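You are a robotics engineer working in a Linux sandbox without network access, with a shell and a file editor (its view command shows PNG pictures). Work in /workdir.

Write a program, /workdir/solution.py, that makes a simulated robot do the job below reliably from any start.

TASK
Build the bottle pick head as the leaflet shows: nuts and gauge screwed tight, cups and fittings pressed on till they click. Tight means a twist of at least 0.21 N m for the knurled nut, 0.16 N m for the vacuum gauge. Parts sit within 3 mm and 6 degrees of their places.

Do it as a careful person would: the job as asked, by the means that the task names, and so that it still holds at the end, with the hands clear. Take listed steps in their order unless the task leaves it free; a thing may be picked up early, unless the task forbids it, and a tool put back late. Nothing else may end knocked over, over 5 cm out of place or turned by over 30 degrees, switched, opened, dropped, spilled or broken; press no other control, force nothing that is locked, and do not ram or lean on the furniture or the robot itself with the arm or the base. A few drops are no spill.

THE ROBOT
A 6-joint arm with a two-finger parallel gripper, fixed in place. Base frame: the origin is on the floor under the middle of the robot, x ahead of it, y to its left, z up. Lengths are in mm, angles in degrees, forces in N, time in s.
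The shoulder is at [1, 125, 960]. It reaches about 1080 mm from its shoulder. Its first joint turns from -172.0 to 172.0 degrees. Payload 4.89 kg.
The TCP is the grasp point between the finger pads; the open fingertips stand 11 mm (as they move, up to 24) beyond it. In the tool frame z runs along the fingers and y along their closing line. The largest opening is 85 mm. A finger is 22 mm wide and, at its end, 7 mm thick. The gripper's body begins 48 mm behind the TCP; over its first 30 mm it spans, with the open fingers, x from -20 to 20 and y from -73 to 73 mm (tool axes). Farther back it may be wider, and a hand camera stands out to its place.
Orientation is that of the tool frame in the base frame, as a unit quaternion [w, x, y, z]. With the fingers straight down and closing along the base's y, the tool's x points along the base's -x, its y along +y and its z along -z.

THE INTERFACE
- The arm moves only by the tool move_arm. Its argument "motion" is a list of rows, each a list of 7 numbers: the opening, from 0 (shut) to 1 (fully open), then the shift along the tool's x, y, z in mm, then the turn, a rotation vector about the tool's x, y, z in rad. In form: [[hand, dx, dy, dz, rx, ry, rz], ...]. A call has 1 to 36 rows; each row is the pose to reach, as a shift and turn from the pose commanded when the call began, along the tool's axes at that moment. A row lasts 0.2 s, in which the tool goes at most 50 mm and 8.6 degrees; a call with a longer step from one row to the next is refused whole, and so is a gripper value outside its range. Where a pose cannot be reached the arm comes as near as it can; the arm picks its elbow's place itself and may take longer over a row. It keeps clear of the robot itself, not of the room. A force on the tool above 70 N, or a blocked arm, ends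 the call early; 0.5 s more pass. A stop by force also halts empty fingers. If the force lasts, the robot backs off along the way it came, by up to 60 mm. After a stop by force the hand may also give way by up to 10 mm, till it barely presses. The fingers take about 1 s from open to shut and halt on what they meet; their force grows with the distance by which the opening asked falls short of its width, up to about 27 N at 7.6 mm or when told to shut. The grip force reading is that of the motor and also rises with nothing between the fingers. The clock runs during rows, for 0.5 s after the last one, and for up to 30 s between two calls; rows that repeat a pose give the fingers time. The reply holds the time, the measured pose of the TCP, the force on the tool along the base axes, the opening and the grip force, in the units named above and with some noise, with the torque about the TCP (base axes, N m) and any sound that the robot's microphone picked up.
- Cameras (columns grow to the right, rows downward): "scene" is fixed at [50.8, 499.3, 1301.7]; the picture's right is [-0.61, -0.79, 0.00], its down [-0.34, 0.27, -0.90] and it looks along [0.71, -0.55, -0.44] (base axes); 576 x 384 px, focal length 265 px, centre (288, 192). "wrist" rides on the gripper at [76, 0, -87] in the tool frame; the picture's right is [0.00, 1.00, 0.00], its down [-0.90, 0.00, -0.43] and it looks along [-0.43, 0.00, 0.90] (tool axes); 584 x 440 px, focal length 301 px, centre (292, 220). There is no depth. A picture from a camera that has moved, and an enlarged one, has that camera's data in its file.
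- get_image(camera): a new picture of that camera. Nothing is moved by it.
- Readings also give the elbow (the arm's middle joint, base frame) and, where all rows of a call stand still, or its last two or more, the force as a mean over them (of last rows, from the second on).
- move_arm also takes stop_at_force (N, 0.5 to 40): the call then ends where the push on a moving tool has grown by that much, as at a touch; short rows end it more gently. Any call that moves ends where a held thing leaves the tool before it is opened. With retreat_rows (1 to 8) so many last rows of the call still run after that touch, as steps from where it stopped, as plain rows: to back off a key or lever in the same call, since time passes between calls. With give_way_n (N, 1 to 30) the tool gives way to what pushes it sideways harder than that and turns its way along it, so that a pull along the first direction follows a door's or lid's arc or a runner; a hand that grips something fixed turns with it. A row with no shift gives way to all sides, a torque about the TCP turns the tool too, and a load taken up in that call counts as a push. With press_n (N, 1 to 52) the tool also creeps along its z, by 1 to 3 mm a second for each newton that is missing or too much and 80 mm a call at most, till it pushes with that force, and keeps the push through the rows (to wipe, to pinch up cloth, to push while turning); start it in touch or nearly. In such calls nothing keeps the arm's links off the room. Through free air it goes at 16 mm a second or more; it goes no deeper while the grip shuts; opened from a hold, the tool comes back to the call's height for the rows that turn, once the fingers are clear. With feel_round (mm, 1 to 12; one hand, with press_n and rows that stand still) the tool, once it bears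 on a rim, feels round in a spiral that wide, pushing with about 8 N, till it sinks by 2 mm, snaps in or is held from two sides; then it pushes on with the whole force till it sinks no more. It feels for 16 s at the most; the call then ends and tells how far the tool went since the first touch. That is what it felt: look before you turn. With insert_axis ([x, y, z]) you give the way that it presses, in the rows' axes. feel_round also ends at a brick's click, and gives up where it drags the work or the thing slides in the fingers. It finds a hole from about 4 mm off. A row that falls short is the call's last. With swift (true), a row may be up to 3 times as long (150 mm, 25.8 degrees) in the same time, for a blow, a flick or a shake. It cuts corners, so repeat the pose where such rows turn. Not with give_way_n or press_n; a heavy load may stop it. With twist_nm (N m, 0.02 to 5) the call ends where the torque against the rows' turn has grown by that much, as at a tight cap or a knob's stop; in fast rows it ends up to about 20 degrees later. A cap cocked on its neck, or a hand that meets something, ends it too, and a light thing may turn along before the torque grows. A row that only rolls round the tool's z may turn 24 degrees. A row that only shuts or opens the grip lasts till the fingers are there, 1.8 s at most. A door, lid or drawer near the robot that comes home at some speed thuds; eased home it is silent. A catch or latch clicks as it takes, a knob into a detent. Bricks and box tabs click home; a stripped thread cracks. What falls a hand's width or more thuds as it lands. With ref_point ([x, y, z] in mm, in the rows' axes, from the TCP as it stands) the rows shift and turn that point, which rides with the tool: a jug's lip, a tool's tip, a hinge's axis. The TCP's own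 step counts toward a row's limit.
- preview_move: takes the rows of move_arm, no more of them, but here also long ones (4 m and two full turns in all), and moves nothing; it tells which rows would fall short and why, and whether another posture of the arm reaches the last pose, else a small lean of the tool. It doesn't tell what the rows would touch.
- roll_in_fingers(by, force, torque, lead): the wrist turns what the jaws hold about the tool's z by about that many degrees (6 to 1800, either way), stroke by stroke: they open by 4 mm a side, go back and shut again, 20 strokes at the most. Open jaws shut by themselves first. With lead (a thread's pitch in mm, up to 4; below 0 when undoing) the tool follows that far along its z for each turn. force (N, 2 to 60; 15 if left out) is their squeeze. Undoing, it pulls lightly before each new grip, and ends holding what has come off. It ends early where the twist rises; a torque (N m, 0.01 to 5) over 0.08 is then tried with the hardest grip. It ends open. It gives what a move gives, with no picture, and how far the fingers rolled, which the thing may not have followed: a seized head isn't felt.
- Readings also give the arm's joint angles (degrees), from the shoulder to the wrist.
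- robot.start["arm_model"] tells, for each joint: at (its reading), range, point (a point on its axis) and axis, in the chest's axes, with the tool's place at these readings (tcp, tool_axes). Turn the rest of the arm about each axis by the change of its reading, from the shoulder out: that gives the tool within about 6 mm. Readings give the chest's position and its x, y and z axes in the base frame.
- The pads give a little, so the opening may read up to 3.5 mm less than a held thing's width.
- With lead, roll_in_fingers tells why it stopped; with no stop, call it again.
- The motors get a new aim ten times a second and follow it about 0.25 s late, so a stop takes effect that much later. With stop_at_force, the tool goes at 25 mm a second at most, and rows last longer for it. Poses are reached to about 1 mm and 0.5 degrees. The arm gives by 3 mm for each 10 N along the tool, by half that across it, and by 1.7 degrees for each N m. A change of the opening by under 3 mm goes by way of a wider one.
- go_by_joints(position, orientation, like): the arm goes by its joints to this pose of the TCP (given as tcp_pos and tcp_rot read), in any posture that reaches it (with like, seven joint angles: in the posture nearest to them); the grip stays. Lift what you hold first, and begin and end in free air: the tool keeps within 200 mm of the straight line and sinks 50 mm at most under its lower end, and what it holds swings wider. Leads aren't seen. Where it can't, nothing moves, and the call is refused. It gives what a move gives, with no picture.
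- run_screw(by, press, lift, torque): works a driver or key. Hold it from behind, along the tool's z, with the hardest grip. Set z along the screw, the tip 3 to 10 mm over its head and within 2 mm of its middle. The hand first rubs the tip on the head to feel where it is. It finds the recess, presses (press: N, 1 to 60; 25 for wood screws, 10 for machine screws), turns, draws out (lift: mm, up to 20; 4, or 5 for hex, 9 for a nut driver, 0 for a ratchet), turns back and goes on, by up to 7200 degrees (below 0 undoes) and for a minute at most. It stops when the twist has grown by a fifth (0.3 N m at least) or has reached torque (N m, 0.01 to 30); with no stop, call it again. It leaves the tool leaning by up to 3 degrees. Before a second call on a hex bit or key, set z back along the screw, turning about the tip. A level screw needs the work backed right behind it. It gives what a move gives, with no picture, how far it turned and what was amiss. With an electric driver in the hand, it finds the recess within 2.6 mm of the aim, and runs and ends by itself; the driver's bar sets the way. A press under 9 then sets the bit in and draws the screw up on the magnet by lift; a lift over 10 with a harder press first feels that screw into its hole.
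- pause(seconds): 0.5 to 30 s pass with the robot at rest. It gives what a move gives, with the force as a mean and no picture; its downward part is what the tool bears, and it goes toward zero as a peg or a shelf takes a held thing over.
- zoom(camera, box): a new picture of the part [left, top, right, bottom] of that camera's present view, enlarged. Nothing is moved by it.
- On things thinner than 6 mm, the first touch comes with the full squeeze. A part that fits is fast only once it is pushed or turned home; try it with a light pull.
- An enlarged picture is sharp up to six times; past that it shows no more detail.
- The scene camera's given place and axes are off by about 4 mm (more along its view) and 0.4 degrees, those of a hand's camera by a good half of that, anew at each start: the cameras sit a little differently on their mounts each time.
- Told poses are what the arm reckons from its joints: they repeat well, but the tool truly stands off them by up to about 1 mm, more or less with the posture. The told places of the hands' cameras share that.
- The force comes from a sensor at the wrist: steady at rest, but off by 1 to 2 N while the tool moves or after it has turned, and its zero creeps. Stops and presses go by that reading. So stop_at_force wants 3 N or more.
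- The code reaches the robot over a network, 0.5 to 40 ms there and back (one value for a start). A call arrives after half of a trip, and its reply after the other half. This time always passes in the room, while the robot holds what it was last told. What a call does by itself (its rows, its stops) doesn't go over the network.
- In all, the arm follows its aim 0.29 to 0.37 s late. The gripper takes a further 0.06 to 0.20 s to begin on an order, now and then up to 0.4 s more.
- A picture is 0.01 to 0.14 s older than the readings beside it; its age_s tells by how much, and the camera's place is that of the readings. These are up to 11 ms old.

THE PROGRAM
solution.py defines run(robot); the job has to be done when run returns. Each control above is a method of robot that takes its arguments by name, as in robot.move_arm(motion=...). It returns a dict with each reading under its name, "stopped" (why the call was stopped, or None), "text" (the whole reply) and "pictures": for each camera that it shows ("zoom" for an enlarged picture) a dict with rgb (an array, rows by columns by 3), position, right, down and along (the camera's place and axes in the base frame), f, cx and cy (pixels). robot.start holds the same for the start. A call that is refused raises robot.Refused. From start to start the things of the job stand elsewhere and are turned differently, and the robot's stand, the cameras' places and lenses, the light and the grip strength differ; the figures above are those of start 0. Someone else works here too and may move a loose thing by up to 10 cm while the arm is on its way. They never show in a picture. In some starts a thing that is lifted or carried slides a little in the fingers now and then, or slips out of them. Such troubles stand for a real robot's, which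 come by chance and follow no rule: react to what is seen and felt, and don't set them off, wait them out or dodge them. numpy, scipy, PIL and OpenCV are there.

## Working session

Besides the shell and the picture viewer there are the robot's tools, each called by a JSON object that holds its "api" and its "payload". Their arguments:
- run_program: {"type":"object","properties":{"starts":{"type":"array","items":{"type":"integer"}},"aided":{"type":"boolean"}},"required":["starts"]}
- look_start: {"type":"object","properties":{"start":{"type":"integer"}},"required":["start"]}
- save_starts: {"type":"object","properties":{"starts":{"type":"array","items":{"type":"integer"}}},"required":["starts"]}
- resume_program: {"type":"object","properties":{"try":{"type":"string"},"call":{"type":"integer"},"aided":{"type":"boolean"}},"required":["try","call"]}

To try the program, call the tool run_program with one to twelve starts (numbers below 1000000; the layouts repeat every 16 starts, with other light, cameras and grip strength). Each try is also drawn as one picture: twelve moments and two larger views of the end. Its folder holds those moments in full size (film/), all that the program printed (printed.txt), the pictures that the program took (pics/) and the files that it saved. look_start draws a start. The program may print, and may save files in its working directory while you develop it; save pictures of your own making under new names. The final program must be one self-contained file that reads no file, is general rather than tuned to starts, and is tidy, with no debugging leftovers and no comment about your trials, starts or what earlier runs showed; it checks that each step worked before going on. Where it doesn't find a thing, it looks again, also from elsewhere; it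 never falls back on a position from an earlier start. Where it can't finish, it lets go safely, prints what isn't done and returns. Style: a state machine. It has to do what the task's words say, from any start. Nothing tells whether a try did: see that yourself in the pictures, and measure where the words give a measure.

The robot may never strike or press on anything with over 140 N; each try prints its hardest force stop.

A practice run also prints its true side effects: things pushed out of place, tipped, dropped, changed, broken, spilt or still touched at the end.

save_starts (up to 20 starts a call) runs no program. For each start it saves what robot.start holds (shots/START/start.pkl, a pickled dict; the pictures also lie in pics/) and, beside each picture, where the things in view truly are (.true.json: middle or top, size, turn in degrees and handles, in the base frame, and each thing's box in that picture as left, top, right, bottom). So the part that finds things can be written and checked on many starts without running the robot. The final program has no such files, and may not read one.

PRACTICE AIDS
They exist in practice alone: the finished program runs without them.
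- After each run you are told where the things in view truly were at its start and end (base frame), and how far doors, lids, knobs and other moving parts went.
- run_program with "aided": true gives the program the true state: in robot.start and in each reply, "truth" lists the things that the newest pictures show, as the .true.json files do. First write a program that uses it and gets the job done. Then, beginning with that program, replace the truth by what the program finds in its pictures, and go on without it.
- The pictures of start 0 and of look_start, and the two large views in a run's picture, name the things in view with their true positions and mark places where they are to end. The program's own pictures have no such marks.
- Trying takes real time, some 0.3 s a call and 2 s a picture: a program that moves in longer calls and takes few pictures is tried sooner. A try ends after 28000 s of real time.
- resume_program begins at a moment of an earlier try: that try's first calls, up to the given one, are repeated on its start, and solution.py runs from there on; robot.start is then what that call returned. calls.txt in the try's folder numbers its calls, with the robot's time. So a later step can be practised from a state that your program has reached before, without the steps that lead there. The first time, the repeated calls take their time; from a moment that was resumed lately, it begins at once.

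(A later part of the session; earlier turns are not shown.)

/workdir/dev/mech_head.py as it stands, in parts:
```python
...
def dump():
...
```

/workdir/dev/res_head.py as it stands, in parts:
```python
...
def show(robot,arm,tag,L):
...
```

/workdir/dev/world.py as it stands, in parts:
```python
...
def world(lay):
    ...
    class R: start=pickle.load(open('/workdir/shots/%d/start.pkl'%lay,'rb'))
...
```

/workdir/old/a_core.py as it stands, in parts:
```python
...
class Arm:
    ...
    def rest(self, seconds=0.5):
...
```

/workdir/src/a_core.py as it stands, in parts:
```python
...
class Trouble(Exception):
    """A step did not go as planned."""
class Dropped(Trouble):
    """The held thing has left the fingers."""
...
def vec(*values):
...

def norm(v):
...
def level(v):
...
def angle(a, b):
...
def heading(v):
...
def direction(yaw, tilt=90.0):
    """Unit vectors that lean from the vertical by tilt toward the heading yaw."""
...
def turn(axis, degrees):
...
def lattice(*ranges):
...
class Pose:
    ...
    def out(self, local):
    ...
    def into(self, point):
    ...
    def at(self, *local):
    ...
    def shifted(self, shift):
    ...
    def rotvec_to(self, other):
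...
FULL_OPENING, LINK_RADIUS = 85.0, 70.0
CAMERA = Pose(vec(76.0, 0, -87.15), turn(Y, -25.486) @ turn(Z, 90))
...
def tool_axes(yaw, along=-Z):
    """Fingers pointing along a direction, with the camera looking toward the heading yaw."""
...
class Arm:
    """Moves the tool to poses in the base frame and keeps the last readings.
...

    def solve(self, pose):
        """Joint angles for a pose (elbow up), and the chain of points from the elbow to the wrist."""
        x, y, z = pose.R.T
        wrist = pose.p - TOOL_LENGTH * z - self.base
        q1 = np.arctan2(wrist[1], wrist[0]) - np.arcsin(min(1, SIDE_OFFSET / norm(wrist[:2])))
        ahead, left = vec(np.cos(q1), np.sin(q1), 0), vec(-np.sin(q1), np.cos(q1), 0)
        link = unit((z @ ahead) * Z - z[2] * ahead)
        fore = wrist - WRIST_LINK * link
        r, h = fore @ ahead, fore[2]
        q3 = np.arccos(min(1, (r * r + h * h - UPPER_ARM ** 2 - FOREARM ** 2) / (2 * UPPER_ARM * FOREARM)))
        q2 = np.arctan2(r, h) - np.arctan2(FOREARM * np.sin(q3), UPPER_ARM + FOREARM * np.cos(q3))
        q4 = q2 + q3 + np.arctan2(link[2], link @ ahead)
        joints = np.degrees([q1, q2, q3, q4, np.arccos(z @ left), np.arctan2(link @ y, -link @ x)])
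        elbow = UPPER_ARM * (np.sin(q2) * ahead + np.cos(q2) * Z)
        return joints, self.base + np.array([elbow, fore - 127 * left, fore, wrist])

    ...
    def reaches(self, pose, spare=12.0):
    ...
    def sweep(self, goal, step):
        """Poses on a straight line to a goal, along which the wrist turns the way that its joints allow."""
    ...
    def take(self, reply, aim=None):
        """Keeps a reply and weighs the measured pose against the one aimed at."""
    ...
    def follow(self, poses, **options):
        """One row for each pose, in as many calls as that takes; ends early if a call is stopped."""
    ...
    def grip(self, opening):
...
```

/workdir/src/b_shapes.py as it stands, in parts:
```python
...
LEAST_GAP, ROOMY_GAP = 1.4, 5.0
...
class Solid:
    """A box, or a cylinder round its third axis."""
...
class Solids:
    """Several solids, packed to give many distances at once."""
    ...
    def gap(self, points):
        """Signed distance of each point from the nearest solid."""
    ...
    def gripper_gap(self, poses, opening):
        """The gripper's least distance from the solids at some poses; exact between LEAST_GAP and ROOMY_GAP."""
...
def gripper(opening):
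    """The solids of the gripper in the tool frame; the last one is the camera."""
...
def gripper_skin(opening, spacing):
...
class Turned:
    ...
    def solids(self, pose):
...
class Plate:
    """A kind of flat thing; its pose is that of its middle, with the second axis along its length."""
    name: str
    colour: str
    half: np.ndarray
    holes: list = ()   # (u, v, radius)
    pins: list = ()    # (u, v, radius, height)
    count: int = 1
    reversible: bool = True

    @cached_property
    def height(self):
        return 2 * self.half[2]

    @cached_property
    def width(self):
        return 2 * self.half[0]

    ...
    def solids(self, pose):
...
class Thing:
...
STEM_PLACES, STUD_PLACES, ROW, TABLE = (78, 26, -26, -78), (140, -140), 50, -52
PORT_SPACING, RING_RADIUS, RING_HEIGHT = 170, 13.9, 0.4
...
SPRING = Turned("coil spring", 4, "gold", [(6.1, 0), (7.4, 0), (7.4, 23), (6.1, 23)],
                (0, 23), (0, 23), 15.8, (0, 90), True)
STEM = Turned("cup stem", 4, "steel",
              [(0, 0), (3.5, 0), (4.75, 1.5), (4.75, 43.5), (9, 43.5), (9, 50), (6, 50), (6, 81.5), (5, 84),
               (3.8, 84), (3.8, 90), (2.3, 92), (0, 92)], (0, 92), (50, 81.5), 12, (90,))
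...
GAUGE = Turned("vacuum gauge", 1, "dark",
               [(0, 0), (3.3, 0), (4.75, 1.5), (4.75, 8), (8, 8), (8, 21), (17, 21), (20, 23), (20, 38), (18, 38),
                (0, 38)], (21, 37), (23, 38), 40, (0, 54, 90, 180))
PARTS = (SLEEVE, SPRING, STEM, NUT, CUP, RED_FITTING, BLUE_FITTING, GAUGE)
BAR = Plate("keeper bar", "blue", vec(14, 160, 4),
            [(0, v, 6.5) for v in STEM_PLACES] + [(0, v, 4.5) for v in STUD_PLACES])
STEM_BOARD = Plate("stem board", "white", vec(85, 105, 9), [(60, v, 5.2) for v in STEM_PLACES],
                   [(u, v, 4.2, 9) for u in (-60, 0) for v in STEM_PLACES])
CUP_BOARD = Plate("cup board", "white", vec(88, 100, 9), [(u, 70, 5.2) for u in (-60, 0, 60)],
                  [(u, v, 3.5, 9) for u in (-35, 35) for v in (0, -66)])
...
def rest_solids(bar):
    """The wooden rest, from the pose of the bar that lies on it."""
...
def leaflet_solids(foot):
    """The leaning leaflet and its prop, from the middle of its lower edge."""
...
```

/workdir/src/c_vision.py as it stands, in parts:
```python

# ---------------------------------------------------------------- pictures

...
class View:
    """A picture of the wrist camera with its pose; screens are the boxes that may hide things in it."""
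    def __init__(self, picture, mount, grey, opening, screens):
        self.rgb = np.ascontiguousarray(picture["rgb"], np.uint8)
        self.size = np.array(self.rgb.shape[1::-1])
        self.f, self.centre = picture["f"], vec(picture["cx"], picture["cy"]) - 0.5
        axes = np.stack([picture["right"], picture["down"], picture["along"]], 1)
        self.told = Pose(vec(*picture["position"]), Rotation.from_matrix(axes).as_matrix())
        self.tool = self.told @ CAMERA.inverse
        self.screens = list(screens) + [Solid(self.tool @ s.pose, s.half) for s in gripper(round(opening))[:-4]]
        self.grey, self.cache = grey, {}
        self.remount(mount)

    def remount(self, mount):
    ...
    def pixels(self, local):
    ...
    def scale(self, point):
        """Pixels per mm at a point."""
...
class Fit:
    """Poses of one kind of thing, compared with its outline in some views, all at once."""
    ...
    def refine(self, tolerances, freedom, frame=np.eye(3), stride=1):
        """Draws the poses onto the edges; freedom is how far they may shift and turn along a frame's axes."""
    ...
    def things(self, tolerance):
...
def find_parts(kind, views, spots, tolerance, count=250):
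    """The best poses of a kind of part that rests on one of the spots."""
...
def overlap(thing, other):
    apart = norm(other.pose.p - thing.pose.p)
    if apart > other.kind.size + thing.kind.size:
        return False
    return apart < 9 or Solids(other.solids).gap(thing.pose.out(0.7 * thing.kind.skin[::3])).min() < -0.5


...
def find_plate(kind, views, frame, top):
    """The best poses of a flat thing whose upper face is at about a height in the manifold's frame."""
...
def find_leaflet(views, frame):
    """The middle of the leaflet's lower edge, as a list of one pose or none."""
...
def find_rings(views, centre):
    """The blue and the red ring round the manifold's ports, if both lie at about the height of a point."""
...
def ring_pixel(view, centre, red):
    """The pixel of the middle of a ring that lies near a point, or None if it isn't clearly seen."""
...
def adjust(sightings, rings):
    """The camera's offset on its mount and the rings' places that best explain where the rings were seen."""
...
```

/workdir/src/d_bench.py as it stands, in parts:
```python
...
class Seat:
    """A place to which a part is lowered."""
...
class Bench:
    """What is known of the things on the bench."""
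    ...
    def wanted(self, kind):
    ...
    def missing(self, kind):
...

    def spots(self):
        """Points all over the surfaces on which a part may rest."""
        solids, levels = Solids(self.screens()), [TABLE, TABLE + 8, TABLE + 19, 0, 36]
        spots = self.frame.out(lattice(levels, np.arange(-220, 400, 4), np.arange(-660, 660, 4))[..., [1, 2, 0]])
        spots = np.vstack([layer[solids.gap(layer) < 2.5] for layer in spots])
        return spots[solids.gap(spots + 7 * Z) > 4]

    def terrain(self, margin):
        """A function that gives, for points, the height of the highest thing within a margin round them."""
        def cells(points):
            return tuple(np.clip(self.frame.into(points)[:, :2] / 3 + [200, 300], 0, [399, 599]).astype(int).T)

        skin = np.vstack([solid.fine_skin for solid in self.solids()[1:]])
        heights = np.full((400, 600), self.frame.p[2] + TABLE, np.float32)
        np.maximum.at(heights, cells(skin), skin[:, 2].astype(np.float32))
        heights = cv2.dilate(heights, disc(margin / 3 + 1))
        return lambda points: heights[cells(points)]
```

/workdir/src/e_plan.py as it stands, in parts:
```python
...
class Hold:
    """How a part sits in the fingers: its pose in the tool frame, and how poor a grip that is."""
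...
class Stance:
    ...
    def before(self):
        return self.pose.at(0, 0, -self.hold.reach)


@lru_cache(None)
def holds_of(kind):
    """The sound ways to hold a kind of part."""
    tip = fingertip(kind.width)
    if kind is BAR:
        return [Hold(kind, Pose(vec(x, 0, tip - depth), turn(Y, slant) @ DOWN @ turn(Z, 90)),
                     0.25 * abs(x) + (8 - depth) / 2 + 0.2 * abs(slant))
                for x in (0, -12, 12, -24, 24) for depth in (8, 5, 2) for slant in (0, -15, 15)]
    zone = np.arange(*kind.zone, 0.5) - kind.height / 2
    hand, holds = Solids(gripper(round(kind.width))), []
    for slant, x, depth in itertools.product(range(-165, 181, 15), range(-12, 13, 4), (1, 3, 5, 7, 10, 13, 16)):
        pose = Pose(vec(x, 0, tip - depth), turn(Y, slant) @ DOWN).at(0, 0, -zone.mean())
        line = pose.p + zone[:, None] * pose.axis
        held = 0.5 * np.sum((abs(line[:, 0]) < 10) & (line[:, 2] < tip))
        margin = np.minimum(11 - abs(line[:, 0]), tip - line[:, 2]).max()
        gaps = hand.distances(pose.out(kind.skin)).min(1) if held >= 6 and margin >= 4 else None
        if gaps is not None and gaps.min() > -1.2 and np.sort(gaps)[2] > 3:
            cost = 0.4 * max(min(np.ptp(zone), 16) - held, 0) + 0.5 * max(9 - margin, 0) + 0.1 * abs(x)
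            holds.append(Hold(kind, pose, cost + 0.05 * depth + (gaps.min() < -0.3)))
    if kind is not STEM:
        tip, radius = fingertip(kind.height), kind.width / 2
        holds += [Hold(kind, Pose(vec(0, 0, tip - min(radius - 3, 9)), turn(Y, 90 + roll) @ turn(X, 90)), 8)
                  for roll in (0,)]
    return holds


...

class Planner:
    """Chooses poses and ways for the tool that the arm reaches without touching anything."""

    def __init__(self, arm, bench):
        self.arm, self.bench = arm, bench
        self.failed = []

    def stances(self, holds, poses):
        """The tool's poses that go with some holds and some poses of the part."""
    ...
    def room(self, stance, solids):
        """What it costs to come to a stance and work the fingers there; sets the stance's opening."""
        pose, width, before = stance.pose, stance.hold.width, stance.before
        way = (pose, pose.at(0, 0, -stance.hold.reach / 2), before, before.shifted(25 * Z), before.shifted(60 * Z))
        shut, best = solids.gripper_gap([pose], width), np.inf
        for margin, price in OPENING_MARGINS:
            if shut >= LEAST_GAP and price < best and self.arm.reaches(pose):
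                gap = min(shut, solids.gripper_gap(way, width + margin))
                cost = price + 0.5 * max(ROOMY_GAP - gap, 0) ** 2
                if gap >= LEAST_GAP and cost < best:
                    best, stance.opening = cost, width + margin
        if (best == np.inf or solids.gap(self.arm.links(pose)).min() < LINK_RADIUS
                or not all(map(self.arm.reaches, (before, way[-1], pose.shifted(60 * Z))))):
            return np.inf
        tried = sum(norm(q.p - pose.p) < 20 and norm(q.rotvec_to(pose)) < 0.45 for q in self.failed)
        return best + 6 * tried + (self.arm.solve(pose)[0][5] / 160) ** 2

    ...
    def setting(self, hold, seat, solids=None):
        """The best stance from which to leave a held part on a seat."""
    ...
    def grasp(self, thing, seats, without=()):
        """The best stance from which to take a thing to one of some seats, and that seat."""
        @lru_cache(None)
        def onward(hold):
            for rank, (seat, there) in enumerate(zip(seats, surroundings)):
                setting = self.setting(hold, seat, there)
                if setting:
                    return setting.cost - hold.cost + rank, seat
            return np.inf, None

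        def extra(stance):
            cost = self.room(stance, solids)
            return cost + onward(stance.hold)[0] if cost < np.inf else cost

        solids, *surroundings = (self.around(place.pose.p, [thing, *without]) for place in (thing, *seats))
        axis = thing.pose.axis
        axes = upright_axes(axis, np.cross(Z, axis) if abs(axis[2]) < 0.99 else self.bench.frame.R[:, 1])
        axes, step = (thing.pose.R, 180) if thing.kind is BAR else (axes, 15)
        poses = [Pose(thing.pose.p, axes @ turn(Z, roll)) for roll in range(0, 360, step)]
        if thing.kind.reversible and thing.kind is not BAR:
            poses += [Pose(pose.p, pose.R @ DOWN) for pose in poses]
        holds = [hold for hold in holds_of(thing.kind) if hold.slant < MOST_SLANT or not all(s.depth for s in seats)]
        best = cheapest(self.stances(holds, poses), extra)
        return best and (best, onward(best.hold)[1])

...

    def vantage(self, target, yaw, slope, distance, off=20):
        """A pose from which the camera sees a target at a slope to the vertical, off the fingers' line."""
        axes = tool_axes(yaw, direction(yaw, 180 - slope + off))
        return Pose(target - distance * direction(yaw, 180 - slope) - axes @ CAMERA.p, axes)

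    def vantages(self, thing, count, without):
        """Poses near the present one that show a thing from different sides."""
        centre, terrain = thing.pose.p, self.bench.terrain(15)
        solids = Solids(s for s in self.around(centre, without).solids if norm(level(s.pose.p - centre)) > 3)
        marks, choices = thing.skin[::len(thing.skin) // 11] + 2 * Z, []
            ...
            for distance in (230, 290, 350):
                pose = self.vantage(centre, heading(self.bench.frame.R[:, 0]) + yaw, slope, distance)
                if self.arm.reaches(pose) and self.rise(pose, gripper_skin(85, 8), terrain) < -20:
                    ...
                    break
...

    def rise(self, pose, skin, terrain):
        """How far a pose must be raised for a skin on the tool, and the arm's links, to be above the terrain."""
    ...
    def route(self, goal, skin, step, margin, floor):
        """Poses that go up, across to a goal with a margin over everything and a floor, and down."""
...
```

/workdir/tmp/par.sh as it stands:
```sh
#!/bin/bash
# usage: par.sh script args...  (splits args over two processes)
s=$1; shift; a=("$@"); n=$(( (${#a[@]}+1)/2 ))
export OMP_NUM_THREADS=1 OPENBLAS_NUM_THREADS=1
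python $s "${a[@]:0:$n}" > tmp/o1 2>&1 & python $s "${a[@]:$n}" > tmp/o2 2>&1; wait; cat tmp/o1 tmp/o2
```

```bash
cd /workdir && time timeout 500 tmp/par.sh tmp/t13.py 1 3 4 5 6 7 8 10 11 12 13 15 | sed 's/, /,/g'
```

```text
L 1 | cup [233,-331,-37] 179 park88 c12.8 l44 s135 o13 2s T6
L 3 T2
L 4 | spring [107,220,-39] 4  c8.2 l11 s14 o13 1s | spring [-82,84,-45] 90 park90 c11.6 l0 s90 o13 3s | cup [-95,-186,-36] 89  c9.1 l44 s45 o13 1s T6
L 5 | cup [-53,-51,-37] 179 park88 c12.3 l44 s135 o13 5s | fitting [63,-175,-34] 0  c7.4 l0 s0 o13 0s T8
L 6 | cup [61,-179,-36] 79 park58 c10.7 l10 s90 o13 2s T4
L 7 | cup [-144,-338,-37] 179 park88 c12.1 l44 s135 o13 5s T8
L 8 | sleeve [-58,54,-43] 91 park0 c13.8 l31 s59 o13 2s | spring [-133,103,-44] 89 park90 c13.5 l0 s90 o13 2s | cup [-47,-146,-37] 179 park88 c14.8 l44 s135 o13 4s T11
L 10 | cup [-130,-245,-36] 179 park88 c12.7 l44 s135 o13 5s | fitting [88,-2,-26] 1  c5.4 l16 s14 o13 1s T8
L 11 | spring [-116,-19,-39] 0  c16.8 l30 s29 o7 1s | cup [-42,-147,-36] 87 park58 c6.9 l17 s105 o13 3s T7
L 12 | cup [209,-234,-36] 179 park88 c13.8 l45 s135 o13 9s T12
L 13 | nut [69,480,-45] 1  c5.6 l13 s14 o13 0s | cup [-93,-71,-35] 88 park58 c3.8 l1 s90 o13 3s | gauge [97,4,-32] 0  c6.7 l14 s14 o13 0s T5
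L 15 | spring [-154,87,-45] 97 park90 c11.1 l7 s75 o13 2s | nut [-96,169,-40] 52  c2.6 l22 s29 o13 0s | nut [-88,-71,-41] 34  c2.1 l19 s14 o13 0s | cup [164,-335,-36] 179 park88 c11.7 l44 s135 o13 4s T8
real	0m52.378s
user	1m25.840s
sys	0m0.415s
```

```bash
cd /workdir && sed -i 's/range(-12, 13, 4), (1, 3, 5, 7, 10, 13, 16)/range(-12, 13, 3), (1, 2.5, 4, 5.5, 7, 10, 13, 16)/; s/margin >= 4 else/margin >= 3 else/' src/e_plan.py && cat > src/f_skills.py <<'E'


# -------------------------------------------------------------- the skills

SEEN, SURELY_SEEN = 0.3, 0.5


class Eye:
    """Takes enlarged pictures with the wrist camera."""

    def __init__(self, robot, arm):
        self.robot, self.arm = robot, arm
        self.mount, self.grey = np.zeros(6), None
        self.lens = View(robot.get_image(camera="wrist")["pictures"]["wrist"], self.mount, None, arm.width, [])

    def zoom(self, middle, half, screens):
        box_ = [int(round(v)) for v in (*(middle - half), *(middle + half))]
        picture = self.robot.zoom(camera="wrist", box=box_)["pictures"]["zoom"]
        return View(picture, self.mount, self.grey, self.arm.width, screens)

    def overview(self):
        """Two pictures that cover the part of the view that is clear of the fingers."""
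        size = self.lens.size
        return [self.zoom(size * [across, 0.29], size * 0.29, []) for across in (0.29, 0.71)]

    def close_up(self, point, span, screens=()):
        local, size = CAMERA.into(self.arm.pose.into(point)), self.lens.size
        half = size / 2 / np.clip(size[1] * local[2] / (self.lens.f * span), 1.2, 6)
        return self.zoom(np.clip(self.lens.pixels(local), half, size - half), half, screens)


def fineness(views, point):
    """How closely edges can be expected to match in some views."""
    return max(0.25, 0.7 / min(view.scale(point) for view in views))


def refit(thing, views, freedom, shifts=np.zeros((1, 3)), frame=np.eye(3)):
    """A thing's pose drawn onto its edges in some views, starting from where it should be or beside that."""
    fit = Fit(thing.kind, views, thing.pose.p + shifts, [thing.pose.R] * len(shifts))
    tolerance = fineness(views, thing.pose.p)
    fit.refine(np.geomspace(min(3 * max(freedom[:3]), 2), tolerance, 8), freedom, frame)
    return fit.things(tolerance)[0]


class Hand:
    """Looks at parts, takes them, sets them down and tightens them."""

    def __init__(self, robot, arm, eye, bench):
        self.robot, self.arm, self.eye, self.bench = robot, arm, eye, bench
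        self.planner = Planner(arm, bench)
        self.hold = None

    def check_grip(self):
        if self.hold and self.arm.width < min(self.hold.width - 8, 7):
            kind, self.hold = self.hold.kind, None
            raise Dropped(f"the {kind.name} slipped out of the fingers")

    def move(self, *goals, **options):
        """Moves through free air, and makes sure of having arrived."""
        reply = self.arm.move(*goals, **options)
        if reply["stopped"] and self.hold:
            self.arm.grip(0)
        self.check_grip()
        if norm(self.arm.pose.p - goals[-1].p) > 3.5 or norm(self.arm.pose.rotvec_to(goals[-1])) > 0.05:
            raise Trouble(f"the arm did not get where it should ({reply['stopped'] or 'out of reach'})")

    def travel(self, goal, floor=45):
        skin = gripper_skin(round(max(self.arm.opening, self.arm.width)), 8)
        skin, step = (np.vstack([skin, self.hold.skin]), 20) if self.hold else (skin, 40)
        floor += self.bench.frame.p[2] + TABLE
        self.move(*self.planner.route(goal, skin, step, 12, floor), step=1.24 * step)

    def look_from(self, pose, floor=45):
        """Goes to a pose for a picture, which tells as much if the arm falls a little short."""
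        try:
            self.travel(pose, floor)
        except Trouble:
            if self.arm.reply["stopped"] and "force" in self.arm.reply["stopped"]:
                raise

    def examine(self, thing, seated=False):
        """A thing's pose from close pictures of it, or None if it isn't there."""
        kind, centre, views, found = thing.kind, thing.pose.p, [], None
        screens = [s for s in self.bench.screens() if norm(s.pose.p - centre) > 1e-3]
        for pose in self.planner.vantages(thing, 3, [thing]):
            self.look_from(pose)
            views.append(self.eye.close_up(centre, min(2 * kind.size + 45, 260), screens))
            if len(views) < 2:
                continue
            finds = [refit(thing, views, (5, 5, 5, 12, 12, 12), np.arange(-3, 13, 3)[:, None] * Z)]
            if not seated and kind is not BAR:
                finds += find_parts(kind, views, self.bench.spots(centre, 12), fineness(views, centre), 60)[:1]
            found = max(finds, key=lambda find: find.score)
            if found.score > SURELY_SEEN:
                break
        return found if found and found.score > SEEN else None

    def pick(self, thing, stance):
        arm, kind = self.arm, thing.kind
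        arm.opening = stance.opening
        self.travel(stance.before)
        view = self.eye.close_up(thing.pose.p, 2 * kind.size + 35, self.bench.screens([thing]))
        seen = refit(thing, [view], (0.4, 0.4, 0.2, 0.3, 0.3, 0.3))
        if seen.score < SEEN / 2:
            raise Trouble(f"the {kind.name} is no longer where it was")
        goal = stance.pose.shifted(seen.pose.p - thing.pose.p)
        self.planner.failed.append(stance.pose)
        self.move(goal.at(0, 0, 8 - stance.hold.reach), goal, step=4, stop_at_force=6)
        pose = arm.pose.inverse @ goal @ stance.hold.pose
        arm.grip(0)
        if not -4.5 < arm.width - stance.hold.width < 2.5:
            arm.grip(stance.opening)
            raise Trouble(f"the fingers did not close on the {kind.name} as they should")
        self.hold = Hold(kind, Pose(pose.p * [1, 0, 1], stance.hold.pose.R))
        self.bench.loose.remove(thing)
        self.move(goal.shifted(20 * Z), step=4, settle=0, stop_at_force=15)
        self.planner.failed.pop()

    def see_hold(self):
        """Measures how the held part sits in the fingers, and tells whether it has slid."""
        kind, old = self.hold.kind, self.hold.pose
        view = self.eye.close_up(self.arm.pose.out(old.p), 2 * kind.size + 35, self.bench.screens())
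        tool, part = view.tool, Thing(kind, view.tool @ old)
        found = refit(part, [view], (0.4, 0.3, 0.15, 0.7, 2, 0.7), frame=tool.R)
        shifts = lattice(np.arange(-16, 17, 4), [0], np.arange(-8, 21, 4)).reshape(-1, 3) @ tool.R.T
        turned = (Thing(kind, part.pose.turned(turn(tool.R[:, 1], by), tool.out([0, 0, 15]))) for by in range(-36, 37, 12))
        other = max((refit(guess, [view], (5, 0.3, 5, 0.7, 15, 0.7), shifts, tool.R) for guess in turned),
                    key=lambda find: find.score)
        slid = other.score > 1.2 * found.score + 0.03 and (norm(other.pose.p - found.pose.p) > 2
                                                          or angle(other.pose.axis, found.pose.axis) > 4)
        found = other if slid else found
        if found.score > SEEN / 2:
            self.hold = Hold(kind, tool.inverse @ found.pose)
        return slid and found.score > SEEN / 2

    def hover(self, seat):
        """Brings the held part to just above a seat; gives the stance at which it will sit there."""
        for _ in range(3):
            stance = self.planner.setting(self.hold, seat)
            if not stance:
                raise Trouble(f"the {seat.kind.name} sits badly in the fingers")
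            self.travel(stance.pose.shifted((seat.depth + 20) * Z))
            if not self.see_hold():
                break
        stance.pose, stance.hold = stance.pose @ stance.hold.pose @ self.hold.pose.inverse, self.hold
        goal = stance.pose.shifted((seat.depth + 4) * Z)
        self.move(goal.shifted(10 * Z), goal, step=4, stop_at_force=5)
        if norm(level(self.arm.pose.p - goal.p)) > 0.4:
            self.move(goal.shifted(0.6 * level(goal.p - self.arm.pose.p) - Z))
        return stance

    def lower(self, seat, stance, spiral):
        """Lowers and presses the held part; tells whether it went home."""
        def short():
            self.check_grip()
            return arm.pose.p[2] - stance.pose.p[2]

        arm = self.arm
        if not seat.clicks:
            arm.move(arm.aim.shifted(-(short() + 2.5) * Z), step=1.5 if seat.depth > 5 else 1, settle=1, stop_at_force=3.5)
        for _ in range(2):
            if not seat.push or (short() < 1.2 and not seat.clicks):
                break
            reply = arm.follow([arm.aim] * 5, press_n=seat.push, feel_round=spiral, insert_axis=(-Z @ arm.aim.R).tolist())
            if seat.clicks and reply.get("heard") and short() < 3:
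                return True
        if seat.clicks:
            return short() < 2 and bool(arm.move(arm.aim.shifted(4 * Z), step=0.4, stop_at_force=3)["stopped"])
        return short() < (2 if seat.push else 3.5)

    def put(self, seat):
        for spiral in (2, 3, 4):
            stance = self.hover(seat)
            if self.lower(seat, stance, spiral):
                return self.let_go(stance.opening, self.hold.reach)
            self.planner.failed.append(stance.pose)
            self.move(stance.pose.shifted((seat.depth + 10) * Z), step=4, stop_at_force=15)
        raise Trouble(f"the {seat.kind.name} does not go home")

    def let_go(self, opening, reach):
        self.hold = None
        self.arm.grip(opening)
        self.move(self.arm.aim.at(0, 0, -reach), step=8, settle=1)

    def tighten(self, seat, part):
        """Screws down a part that sits on its thread; tells whether the twist rose as asked."""
        arm, (length, pitch, twist) = self.arm, seat.thread
        stroke = 50 if seat.kind is GAUGE else 720
        hold = min((hold for hold in holds_of(seat.kind) if hold.slant < 1), key=lambda hold: hold.cost)
        home = seat.pose.p + (hold.pose.p[2] - length) * Z
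        yaws = heading(self.bench.frame.R[:, 0]) + vec(0, 180)
        yaw = min(yaws, key=lambda yaw: abs(arm.solve(Pose(home, tool_axes(yaw)))[0][5]))
        axes, left = tool_axes(yaw + min(stroke, 120) / 2), part.pose.p[2] - seat.pose.p[2] + length
        arm.opening = hold.width + 10
        self.travel(Pose(home + (left + hold.reach) * Z, axes))
        self.move(Pose(home + left * Z, axes), step=4, stop_at_force=6)
        while True:
            reply = arm.take(self.robot.roll_in_fingers(by=stroke, force=15, torque=twist, lead=pitch))
            left -= pitch * stroke / 360
            if reply["stopped"] or left < -3:
                break
            self.move(*arm.sweep(Pose(home + max(left, 0) * Z, axes), 5), settle=1)
        self.let_go(hold.width + 10, hold.reach + 5)
        return "torque asked" in (reply["stopped"] or "")
E
cat > src/g_job.py <<'E'


# ----------------------------------------------------------------- the job

# Bearings at which the manifold is looked for.
BEARINGS = (15, 55, -30, -70, 90, 35, -10, -50, 75)
# Views that calibrate the camera: ring, yaw, slope, distance and angle off the fingers' line.
RING_VIEWS = ((0, 0, 20, 330, 20), (1, 0, 20, 330, 20), (1, 0, 8, 190, 30), (1, 110, 28, 190, 28), (1, 0, 28, 190, 28),
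              (0, 0, 0, 190, 0), (0, 0, 48, 210, 32), (0, -110, 28, 190, 28))
# Views of the bench: u, v, yaw and slope.  The second round is for things that the first one missed.
SURVEY_ROUNDS = (
    [(-70, v, 0, 24) for v in (-450, -225, 0, 225, 450)] + [(130, v, -90, 16) for v in (400, 80, -240)]
    + [(130, v, 90, 16) for v in (-400, -80, 240)],
    [(250, 450, 0, 35), (0, 330, -40, 45), (90, 110, -125, 35), (-20, 60, 0, 52), (220, 0, 0, 35),
     (-20, -60, 20, 50), (90, -110, 125, 35), (0, -330, 40, 45), (250, -450, 0, 35)])
MOST_TRIES = 9


class State(enum.Enum):
    FIND = enum.auto()
    CALIBRATE = enum.auto()
    SURVEY = enum.auto()
    CHOOSE = enum.auto()
    LOOK = enum.auto()
    PLAN = enum.auto()
    PICK = enum.auto()
    PUT = enum.auto()
    CHECK = enum.auto()
    TIGHTEN = enum.auto()
    RECOVER = enum.auto()
    FINISH = enum.auto()


class Job:
    """The state machine: each state is the method of its name, which returns the next state."""

    def __init__(self, robot):
        self.robot, self.arm = robot, Arm(robot)
        self.eye = Eye(robot, self.arm)
        self.rings = self.bench = self.hand = self.planner = None
        self.seat = None    # the seat that is next to be filled
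        self.thing = None   # the part that is being dealt with
        self.stance = None  # from where it is taken
        self.goal = None    # the seat to which it goes, on the manifold or on the table
        self.aside = False  # whether it is only moved out of the way
        self.troubles = 0

    def run(self):
        state = State.FIND
        while state:
            try:
                state = getattr(self, state.name.lower())()
            except (Trouble, self.robot.Refused) as trouble:
                print(f"{state.name.lower()}: {trouble}")
                self.troubles += 1
                state = None if state is State.FINISH else State.RECOVER if self.troubles < 40 else State.FINISH
        self.report()

    def find(self):
        """Sweeps the camera over the room in front till it sees the manifold's two rings."""
        arm, height = self.arm, self.arm.base[2] - 168
        arm.opening = FULL_OPENING
        arm.move(arm.aim.shifted(max(height + 310 - arm.aim.p[2], 0) * Z), settle=0)
        for bearing in BEARINGS:
            centre = level(arm.base) + 640 * direction(bearing) + height * Z
            arm.move(*arm.sweep(vantage(centre, bearing, 24, 480, 12), 38))
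            self.rings = find_rings(self.eye.overview(), centre)
            if self.rings is not None:
                return State.CALIBRATE
        return State.FINISH

    def calibrate(self):
        """Looks at the rings from several sides, to learn where the manifold is and how the camera sits."""
        arm, eye, sightings, offsets = self.arm, self.eye, [], []
        self.set_up_bench()
        for ring, yaw, slope, distance, off in RING_VIEWS:
            bearing = heading(self.rings[ring] - arm.base) - 10
            self.hand.look_from(vantage(self.rings[ring], bearing + yaw, slope, distance, off), floor=110)
            for which in (0, 1) if distance > 300 else (ring,):
                view = eye.close_up(self.rings[which], 65)
                pixel = ring_pixel(view, self.rings[which], red=bool(which))
                offsets.append(view.tool.p - arm.pose.p)
                sightings += [(view, which, pixel)] * (pixel is not None)
            eye.mount, self.rings = adjust(sightings, self.rings)
        if len(sightings) < len(RING_VIEWS) or abs(norm(self.rings[0] - self.rings[1]) - PORT_SPACING) > 1.5:
            raise Trouble("the manifold's rings were not seen well")
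        arm.rebase(np.mean(offsets, 0))
        self.set_up_bench()
        return State.SURVEY

    def set_up_bench(self):
        blue, red = self.rings
        self.bench = Bench(Pose((blue + red) / 2 - RING_HEIGHT * Z, turn(Z, heading(blue - red) - 90)))
        self.hand = Hand(self.robot, self.arm, self.eye, self.bench)
        self.planner = self.hand.planner

    def survey(self):
        """Looks over the whole bench and finds everything on it anew."""
        bench, views = self.bench, []
        for seat in bench.exposed_springs():
            seat.filled = self.sits(seat, self.hand.examine(seat.part, seated=True))
        for shots in SURVEY_ROUNDS:
            for u, v, yaw, slope in shots:
                target = bench.frame.out([u, v, TABLE])
                pose = vantage(target, heading(bench.frame.R[:, 0]) + yaw, slope, 440, 12)
                self.hand.look_from(self.planner.within_reach(pose, target), floor=150)
                views += self.eye.overview()
            if self.eye.grey is None:
                self.eye.grey = np.median([view.rgb[::8, ::8] for view in views], (0, 1, 2))
            self.confirm(bench.read(views, self.eye.grey))
            if not any(bench.missing(seat.kind) > 0 for seat in bench.seats):
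                break
        return State.CHOOSE

    def confirm(self, finds):
        """Takes the best finds of each kind as the loose parts, after a close look at the doubtful ones."""
        bench = self.bench
        for thing in finds:
            if bench.missing(thing.kind) > 0:
                thing = thing if thing.score > SURELY_SEEN - 0.08 else self.hand.examine(thing)
                bench.loose += distinct([thing] if thing else [], bench.loose + bench.fitted)

    def choose(self):
        """Picks the next seat and a part for it."""
        self.seat = next((seat for seat in self.bench.seats if not seat.done), None)
        if not self.seat or self.seat.tries >= MOST_TRIES:
            return State.FINISH
        self.seat.tries += 1
        if self.seat.filled:
            return State.CHECK
        parts = [thing for thing in self.bench.loose if thing.kind is self.seat.kind]
        if not parts:
            self.seat.tries += 3
            return State.SURVEY
        self.thing, self.aside = min(parts, key=lambda thing: norm(thing.pose.p - self.arm.aim.p)), False
        return State.LOOK

    def look(self):
        """Makes sure of the part's pose just before it is taken."""
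        loose, found = self.bench.loose, self.hand.examine(self.thing)
        if not found:
            raise Trouble(f"the {self.thing.kind.name} is no longer where it was")
        self.thing = loose[loose.index(self.thing)] = found
        return State.PLAN

    def plan(self):
        """Decides whether the part goes to its seat, or to a free place first, or another one must make way."""
        thing, others = self.thing, [other for other in self.bench.loose if other is not self.thing]
        plan = self.planner.errand(thing, None if self.aside else self.seat)
        if plan:
            in_way = riders(thing, others)
        else:
            others = [other for other in others if other.kind is not BAR]
            plan = self.planner.errand(thing, None if self.aside else self.seat, others)
            if not plan:
                raise Trouble(f"the fingers cannot get at the {thing.kind.name}")
            in_way = [other for other in others if self.planner.touches(plan[0], other)]
        for other in in_way:
            if not self.aside and self.planner.errand(other, None):
                self.thing, self.aside = other, True
                return State.LOOK
        self.stance, self.goal = plan
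        return State.PICK

    def pick(self):
        self.hand.pick(self.thing, self.stance)
        return State.PUT

    def put(self):
        self.set_down(self.goal)
        return State.CHECK if self.goal is self.seat else State.CHOOSE

    def set_down(self, seat):
        part = self.hand.put(seat)
        if seat is self.seat:
            seat.filled = True
        else:
            self.bench.loose.append(part)

    def sits(self, seat, part):
        """Whether a part that was seen is on its seat, or on its way down the thread there."""
        if not part:
            return False
        off = part.pose.p - seat.pose.p
        lowest = -2.5 - (seat.thread[0] if seat.thread else 0)
        return norm(level(off)) < 2.5 and lowest < off[2] < 2.2 and min(part.tilt, 180 - part.tilt) < 7

    def check(self):
        """Looks whether the part sits where it should."""
        self.thing = self.hand.examine(self.seat.part, seated=True)
        if not self.sits(self.seat, self.thing):
            self.seat.filled = False
            if self.thing:
                self.bench.loose.append(self.thing)
                return State.CHOOSE
            raise Trouble(f"the {self.seat.kind.name} did not stay on its seat")
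        return State.CHOOSE if self.seat.done else State.TIGHTEN

    def tighten(self):
        """Screws the part down, and looks whether it has reached the end of its thread."""
        seat = self.seat
        twisted = self.hand.tighten(seat, self.thing)
        home = Thing(seat.kind, seat.pose.shifted(-seat.thread[0] * Z))
        part = self.hand.examine(home, seated=True)
        seat.tight = bool(twisted and part and norm(part.pose.p - home.pose.p) < 2)
        return State.CHOOSE

    def recover(self):
        """Gets the hand free and empty after a trouble."""
        if not self.hand or self.eye.grey is None:
            return State.FIND
        self.free_hand()
        return State.SURVEY

    def free_hand(self):
        arm, hand = self.arm, self.hand
        if hand.hold:
            arm.move(arm.aim.shifted(15 * Z), step=3, stop_at_force=12)
            hand.check_grip()
            hand.see_hold()
            berth = not arm.reply["stopped"] and self.planner.berth_for(hand.hold)
            if berth:
                return self.set_down(berth)
            arm.move(arm.aim.shifted(-150 * Z), step=3, stop_at_force=4)
            hand.hold = None
        if arm.opening < arm.width - 2:
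            arm.grip(min(arm.width + 8, FULL_OPENING))
        arm.move(arm.aim.at(0, 0, -45), step=5, stop_at_force=15)

    def finish(self):
        """Leaves the hand empty and well above the work."""
        if self.hand:
            self.free_hand()
            above = self.bench.frame.out([-90, 0, 260])
            self.hand.travel(Pose(above, tool_axes(heading(above - self.arm.base))), floor=150)

    def report(self):
        left = [seat.kind.name for seat in self.bench.seats if not seat.done] if self.bench else ["no manifold found"]
        print("Not done: " + ", ".join(left) if left else "The pick head is built.")


def run(robot):
    Job(robot).run()
E
python - <<'E'
s=open('/workdir/src/a_core.py').read()
s=s.replace('''    def solve(self''','''    def rebase(self, offset):
        """Shifts the readings, so that they agree with the places told for the camera."""
        self.bias, self.aim = self.bias + offset, self.aim.shifted(offset)

    def solve(self''')
open('/workdir/src/a_core.py','w').write(s)
s=open('/workdir/src/f_skills.py').read()
s=s.replace('''                return self.let_go(stance.opening, self.hold.reach)
''','''                self.let_go(stance.opening, self.hold.reach)
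                return Thing(seat.kind, stance.pose @ stance.hold.pose)
''')
open('/workdir/src/f_skills.py','w').write(s)
s=open('/workdir/src/g_job.py').read()
s=s.replace("        self.thing = loose[loose.index(self.thing)] = found\n","        loose[loose.index(self.thing)] = self.thing = found\n")
open('/workdir/src/g_job.py','w').write(s)
s=open('/workdir/src/c_vision.py').read()
s=s.replace('''        self.screens = list(screens) + [Solid(self.tool @ s.pose, s.half) for s in gripper(round(opening))[:-4]]
        self.grey, self.cache = grey, {}
        self.remount(mount)
''','''        self.fingers = [Solid(self.tool @ s.pose, s.half) for s in gripper(round(opening))[:-4]]
        self.grey, self.cache = grey, {}
        self.remount(mount)
        self.screen(screens)

    def screen(self, screens):
        self.screens = [*screens, *self.fingers]
        self.__dict__.pop("depth", None)
''')
open('/workdir/src/c_vision.py','w').write(s)
s=open('/workdir/src/d_bench.py').read()
a=s.index('    def spots'); b=s.index('    def terrain')
s=s[:a]+'''    def exposed_springs(self):
        """The filled seats of springs that no stem holds in place."""
        springs, stems = ([seat for seat in self.seats if seat.kind is kind] for kind in (SPRING, STEM))
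        return [spring for spring, stem in zip(springs, stems) if spring.filled and not stem.filled]

    def spots(self, centre, reach):
        """Points round a place on all the surfaces on which a part may rest."""
        solids, (u, v, _) = Solids(self.screens()), self.frame.into(centre)
        grid = lattice([TABLE, TABLE + 8, TABLE + 19, 0, 36], np.arange(max(u - reach, -230), min(u + reach, 420), 4),
                       np.arange(v - reach, v + reach, 4))
        spots = np.vstack([layer[solids.gap(layer) < 2.5] for layer in self.frame.out(grid[..., [1, 2, 0]])])
        return spots[solids.gap(spots + 7 * Z) > 4]

    def read(self, views, grey):
        """Finds the furniture and the bar in some views; gives the finds of all other parts, the best first."""
        self.loose, frame, stems = [], self.frame, []
        for view in views:
            view.grey = grey
            view.screen([self.table, *self.furniture["manifold"][:2]])
        for foot in find_leaflet(views, frame):
            self.furniture["leaflet"] = leaflet_solids(foot)
        boards = [board for kind in (STEM_BOARD, CUP_BOARD) for board in find_plate(kind, views, frame, TABLE + 18)]
        for board in distinct(board for board in boards if board.score > SEEN):
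            self.furniture[board.kind.name] = board.solids
            if board.kind is STEM_BOARD:
                self.stem_holes = [Seat(STEM, board.pose.at(u, v, 40.5), 14, 5) for u, v, _ in STEM_BOARD.holes]
        for top in (TABLE + 20, TABLE + 8, TABLE + 32, 8):
            if self.missing(BAR):
                self.loose = [bar for bar in find_plate(BAR, views, frame, top) if bar.score > SURELY_SEEN]
        for bar in self.loose:
            self.furniture.setdefault("rest", rest_solids(bar.pose))
        for view in views:
            view.screen(self.screens())
        stems = [refit(hole.part, views, (1, 1, 1, 2, 2, 2)) for hole in self.stem_holes]
        finds, spots = [stem for stem in stems if stem.score > SEEN], self.spots(frame.p, 660)
        for kind in PARTS:
            if self.wanted(kind) > sum(find.kind is kind for find in finds):
                found = distinct((find for find in find_parts(kind, views, spots, 0.6) if find.score > 0.18), self.fitted)
                finds += found[:self.wanted(kind) + 3]
        return distinct(finds)

'''+s[b:]
open('/workdir/src/d_bench.py','w').write(s)
s=open('/workdir/src/e_plan.py').read()
a=s.index('    def vantage('); b=s.index('    def vantages(')
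s=s[:a]+'''    def errand(self, thing, seat, without=()):
        """A stance and a goal for a thing: the seat if that is easy, else a free place where it rests more upright."""
        plans = [(0, self.grasp(thing, [seat], without) if seat else None)]
        for tilt in () if thing.kind is BAR else sorted({0, *thing.kind.rests}):
            detour = 6 + tilt / 9
            if all(not plan or price + plan[0].cost > detour + 3 for price, plan in plans):
                plans.append((detour, self.grasp(thing, self.berths(thing, tilt), without)))
        return min(plans, key=lambda pair: pair[0] + pair[1][0].cost if pair[1] else np.inf)[1]

    def berth_for(self, hold):
        """A free place where a part can be set down as it is held, or None."""
        thing = Thing(hold.kind, self.arm.aim @ hold.pose)
        berths = (berth for tilt in sorted({0, *hold.kind.rests}) for berth in self.berths(thing, tilt))
        return next((berth for berth in berths if self.setting(hold, berth)), None)

    def touches(self, stance, thing):
        return Solids(thing.solids).gripper_gap(stance.way, stance.opening) < LEAST_GAP

    def within_reach(self, pose, target):
        """A pose swung about a target, toward or away from the robot, till the arm reaches it in free air."""
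        terrain = self.bench.terrain(20)
        poses = (pose.turned(turn(np.cross(target - self.arm.base, Z), by), target) for by in (0, 8, -8, 16, -16, 24, -24, 32, 40))
        return next((q for q in poses if self.arm.reaches(q) and self.rise(q, gripper_skin(85, 8), terrain) < -20), self.arm.aim)

'''+s[b:]
s=s.replace("self.vantage(","vantage(").replace('''class Planner:''','''def vantage(target, yaw, slope, distance, off=20):
    """A pose from which the camera sees a target at a slope to the vertical, off the fingers' line."""
    axes = tool_axes(yaw, direction(yaw, 180 - slope + off))
    return Pose(target - distance * direction(yaw, 180 - slope) - axes @ CAMERA.p, axes)


def riders(thing, others):
    """The parts that stand on the bar or lean against it, if the thing is the bar."""
    return [other for other in others if thing.kind is BAR and Solids(thing.solids).gap(other.skin - 2 * Z).min() < 1]


class Planner:''')
s=s.replace('''        return self.pose.at(0, 0, -self.hold.reach)
''','''        return self.pose.at(0, 0, -self.hold.reach)

    @property
    def way(self):
        """Poses on the open fingers' way to it."""
        before = self.before
        return self.pose, self.pose.at(0, 0, -self.hold.reach / 2), before, before.shifted(25 * Z), before.shifted(60 * Z)
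''')
s=s.replace('''        pose, width, before = stance.pose, stance.hold.width, stance.before
        way = (pose, pose.at(0, 0, -stance.hold.reach / 2), before, before.shifted(25 * Z), before.shifted(60 * Z))
''','''        pose, width, way = stance.pose, stance.hold.width, stance.way
''').replace("(before, way[-1], pose.shifted(60 * Z))","(stance.before, way[-1], pose.shifted(60 * Z))")
open('/workdir/src/e_plan.py','w').write(s)
s=open('/workdir/src/b_shapes.py').read()
s=s.replace("    count: int = 1\n    reversible: bool = True\n","    rests: tuple = (0,)\n")
s=s.replace('''    return apart < 9 or''','''    return apart < 9 or''')
open('/workdir/src/b_shapes.py','w').write(s)
s=open('/workdir/src/e_plan.py').read()
s=s.replace("if thing.kind.reversible and thing.kind is not BAR:","if thing.kind is not BAR and thing.kind.reversible:")
open('/workdir/src/e_plan.py','w').write(s)
E
cat > dev/tail.py <<'E'


# ---- development logging
import pickle, time, traceback, os
np.set_printoptions(suppress=True, linewidth=220, precision=1)
_LOG = open('log.txt', 'w'); _REC = []; _J = []
def _say(*a): print('%5.0f' % _J[0].arm.reply['t'], '#%d' % len(_REC), *a, file=_LOG, flush=True)
def _t(t):
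    if not t: return 'None'
    return '%s %s tilt %.0f s%.2f' % (t.kind.name.split()[-1], _J[0].bench.frame.into(t.pose.p), t.tilt, t.score)
class _Robot:
    def __init__(self, robot):
        self._r, self.start, self.Refused = robot, robot.start, robot.Refused
    def __getattr__(self, name):
        def call(**kw):
            try: r = getattr(self._r, name)(**kw)
            except self.Refused as e:
                _REC.append((name, kw, str(e))); raise
            d = dict(r); d['pictures'] = {k: {a: b for a, b in p.items() if a != 'rgb'} for k, p in (r.get('pictures') or {}).items()}
            _REC.append((name, kw, d))
            if _J and (r.get('stopped') or r.get('heard')):
                _say('     ', name, {k: v for k, v in kw.items() if k not in ('motion', 'insert_axis')}, str(r.get('stopped'))[:60], '| heard', r.get('heard'), 'F', r.get('wrist_force'), 'w', r.get('grip_width'), r.get('the tool went since the first touch', ''), r.get('fingers rolled', ''))
            return r
        return call
def _wrap(cls, name, show):
    f = getattr(cls, name)
    def g(self, *a, **k):
        t0 = time.process_time()
        try: r = f(self, *a, **k)
        except Trouble as e:
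            if cls is Job: _say('TROUBLE', name, e)
            raise
        s = show(self, r, *a)
        if s: _say(s, '(%.0fs)' % (time.process_time() - t0) if time.process_time() - t0 > 4 else '')
        return r
    setattr(cls, name, g)
_refit, _fits = refit, []
def refit(*a, **k):
    r = _refit(*a, **k); _fits.append(r); del _fits[:-8]; return r
def _hold(self, r):
    o = max(_fits[1:], key=lambda t: t.score); tool = self.arm.pose
    return '   hold slid=%s %s slant %.1f | still s%.2f | other s%.2f %s %.0f' % (r, self.hold.pose.p, self.hold.slant, _fits[0].score, o.score, (o.pose.p - _fits[0].pose.p) @ tool.R, angle(o.pose.axis, _fits[0].pose.axis))
_wrap(Hand, 'examine', lambda s, r, t, *a: '   examine ' + _t(t) + ' -> ' + (('%s tilt %.0f s%.2f' % ((r.pose.p - t.pose.p) @ s.bench.frame.R, r.tilt, r.score)) if r else 'None'))
_wrap(Hand, 'see_hold', _hold)
_wrap(Hand, 'lower', lambda s, r, seat, st, sp: '   lower %s off %s lean %.0f' % (r, (s.arm.pose.p - st.pose.p) @ s.bench.frame.R, angle(st.pose.axis, -Z)))
_wrap(Job, 'calibrate', lambda s, r: 'cal %s rings %s bias %s' % (s.eye.mount.round(2).tolist(), s.rings.ravel(), s.arm.bias))
_wrap(Job, 'survey', lambda s, r: 'survey ' + '; '.join(_t(t) for t in s.bench.loose) + ' MISSING %s' % {q.kind.name for q in s.bench.seats if s.bench.missing(q.kind) > 0})
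_wrap(Job, 'plan', lambda s, r: 'PLAN ' + _t(s.thing) + (' first' if r is State.LOOK else ' cost %.1f lean %.0f hold %s slant %.0f open %d -> %s' % (s.stance.cost, angle(s.stance.pose.axis, -Z), s.stance.hold.pose.p, s.stance.hold.slant, s.stance.opening, 'SEAT' if s.goal is s.seat else _t(s.goal.part))))
for _n in ('find', 'choose', 'look', 'pick', 'put', 'check', 'recover', 'finish'): _wrap(Job, _n, lambda s, r: None)
_wrap(Job, 'tighten', lambda s, r: '   tight %s' % s.seat.tight)
def run(robot):
    robot = _Robot(robot); job = Job(robot); _J.append(job); t0 = time.time()
    try:
        if '_hook' in globals(): _hook(job)
        job.run()
        if job.bench and not os.environ.get('REPLAY'):
            M = job.bench.frame
            for v in (80, -80):
                job.hand.look_from(vantage(M.out([30, v, 30]), heading(M.R[:, 0]), 50, 330, 15)); job.eye.close_up(M.out([30, v, 35]), 170)
    finally:
        print('cpu %.0f wall %.0f' % (time.process_time(), time.time() - t0))
        if not os.environ.get('REPLAY'):
            pickle.dump(({k: v for k, v in robot.start.items() if k != 'pictures'}, _REC), open('rec.pkl', 'wb'))
E
cat > build.sh <<'E'
#!/bin/bash
# build.sh [dev [hookfile]]
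cd /workdir; cat src/*.py > solution.py
if [ "$1" = dev ]; then cat dev/tail.py $2 >> solution.py; fi
python -c "import ast;ast.parse(open('solution.py').read())"; wc -l solution.py
E
chmod +x build.sh; ./build.sh dev
```

```text
1801 solution.py
```

{"api": "run_program", "payload": {"starts": [67]}}

```text
start 67: the program ran to its end; ended at 1319 s after 690 calls; force stops 0; side effects: none; picture: runs/021_start67/film.png
truly, at the start (base frame, mm): coil spring middle [479.0, -143.0, 752.0], turned 71.0 degrees; cup stem middle [590.0, 88.0, 790.0], turned 0.0 degrees; coil spring middle [361.0, -211.0, 752.0], turned -78.0 degrees; cup stem middle [590.0, 36.0, 790.0], turned 0.0 degrees; coil spring middle [539.0, -114.0, 752.0], turned -120.0 degrees; cup stem middle [590.0, -16.0, 790.0], turned 0.0 degrees; coil spring middle [636.0, 89.0, 752.0], turned 13.0 degrees; cup stem middle [590.0, -68.0, 790.0], turned 0.0 degrees; spacer sleeve middle [612.0, 150.0, 754.0], turned -142.0 degrees; spacer sleeve middle [391.0, -92.0, 754.0], turned -89.0 degrees; keeper bar middle [405.0, -300.0, 756.0], turned -90.0 degrees; suction cup middle [447.0, -431.0, 755.0], turned -157.0 degrees; suction cup middle [343.0, -499.0, 755.0], turned 117.0 degrees; suction cup middle [620.0, -749.0, 755.0], turned 120.0 degrees; suction cup middle [498.0, -517.0, 773.0], turned -102.0 degrees; knurled nut middle [460.0, 101.0, 765.0], turned -161.0 degrees
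truly, at the end (base frame, mm): coil spring middle [570.0, -222.0, 800.0], turned 26.0 degrees; cup stem middle [590.0, 88.0, 790.0], turned 0.0 degrees; coil spring middle [570.0, -326.0, 800.0], turned -108.0 degrees; cup stem middle [590.0, 36.0, 790.0], turned 0.0 degrees; coil spring middle [570.0, -273.0, 800.0], turned -76.0 degrees; cup stem middle [590.0, -16.0, 790.0], turned 0.0 degrees; coil spring middle [636.0, 89.0, 752.0], turned 13.0 degrees; cup stem middle [590.0, -68.0, 790.0], turned 0.0 degrees; spacer sleeve middle [570.0, -160.0, 806.0], turned -171.0 degrees; spacer sleeve middle [570.0, -440.0, 806.0], turned -104.0 degrees; keeper bar middle [405.0, -300.0, 756.0], turned -90.0 degrees; suction cup middle [447.0, -431.0, 755.0], turned -157.0 degrees; suction cup middle [343.0, -499.0, 755.0], turned 117.0 degrees; suction cup middle [620.0, -749.0, 755.0], turned 120.0 degrees; suction cup middle [498.0, -517.0, 773.0], turned -102.0 degrees; knurled nut middle [460.0, 101.0, 765.0], turned -161.0 degrees
put: the coil spring sits badly in the fingers
pick: the coil spring is no longer where it was
pick: the coil spring is no longer where it was
pick: the coil spring is no longer where it was
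pick: the coil spring is no longer where it was
pick: the coil spring is no longer where it was
pick: the coil spring is no longer where it was
pick: the coil spring is no longer where it was
pick: the coil spring is no longer where it was
pick: the coil spring is no longer where it was
Not done: coil spring, cup stem, cup stem, cup stem, cup stem, keeper bar, knurled nut, knurled nut, suction cup, suction cup, suction cup, suction cup, red air fitting, blue air fitting, vacuum gauge
cpu 327 wall 1041
```

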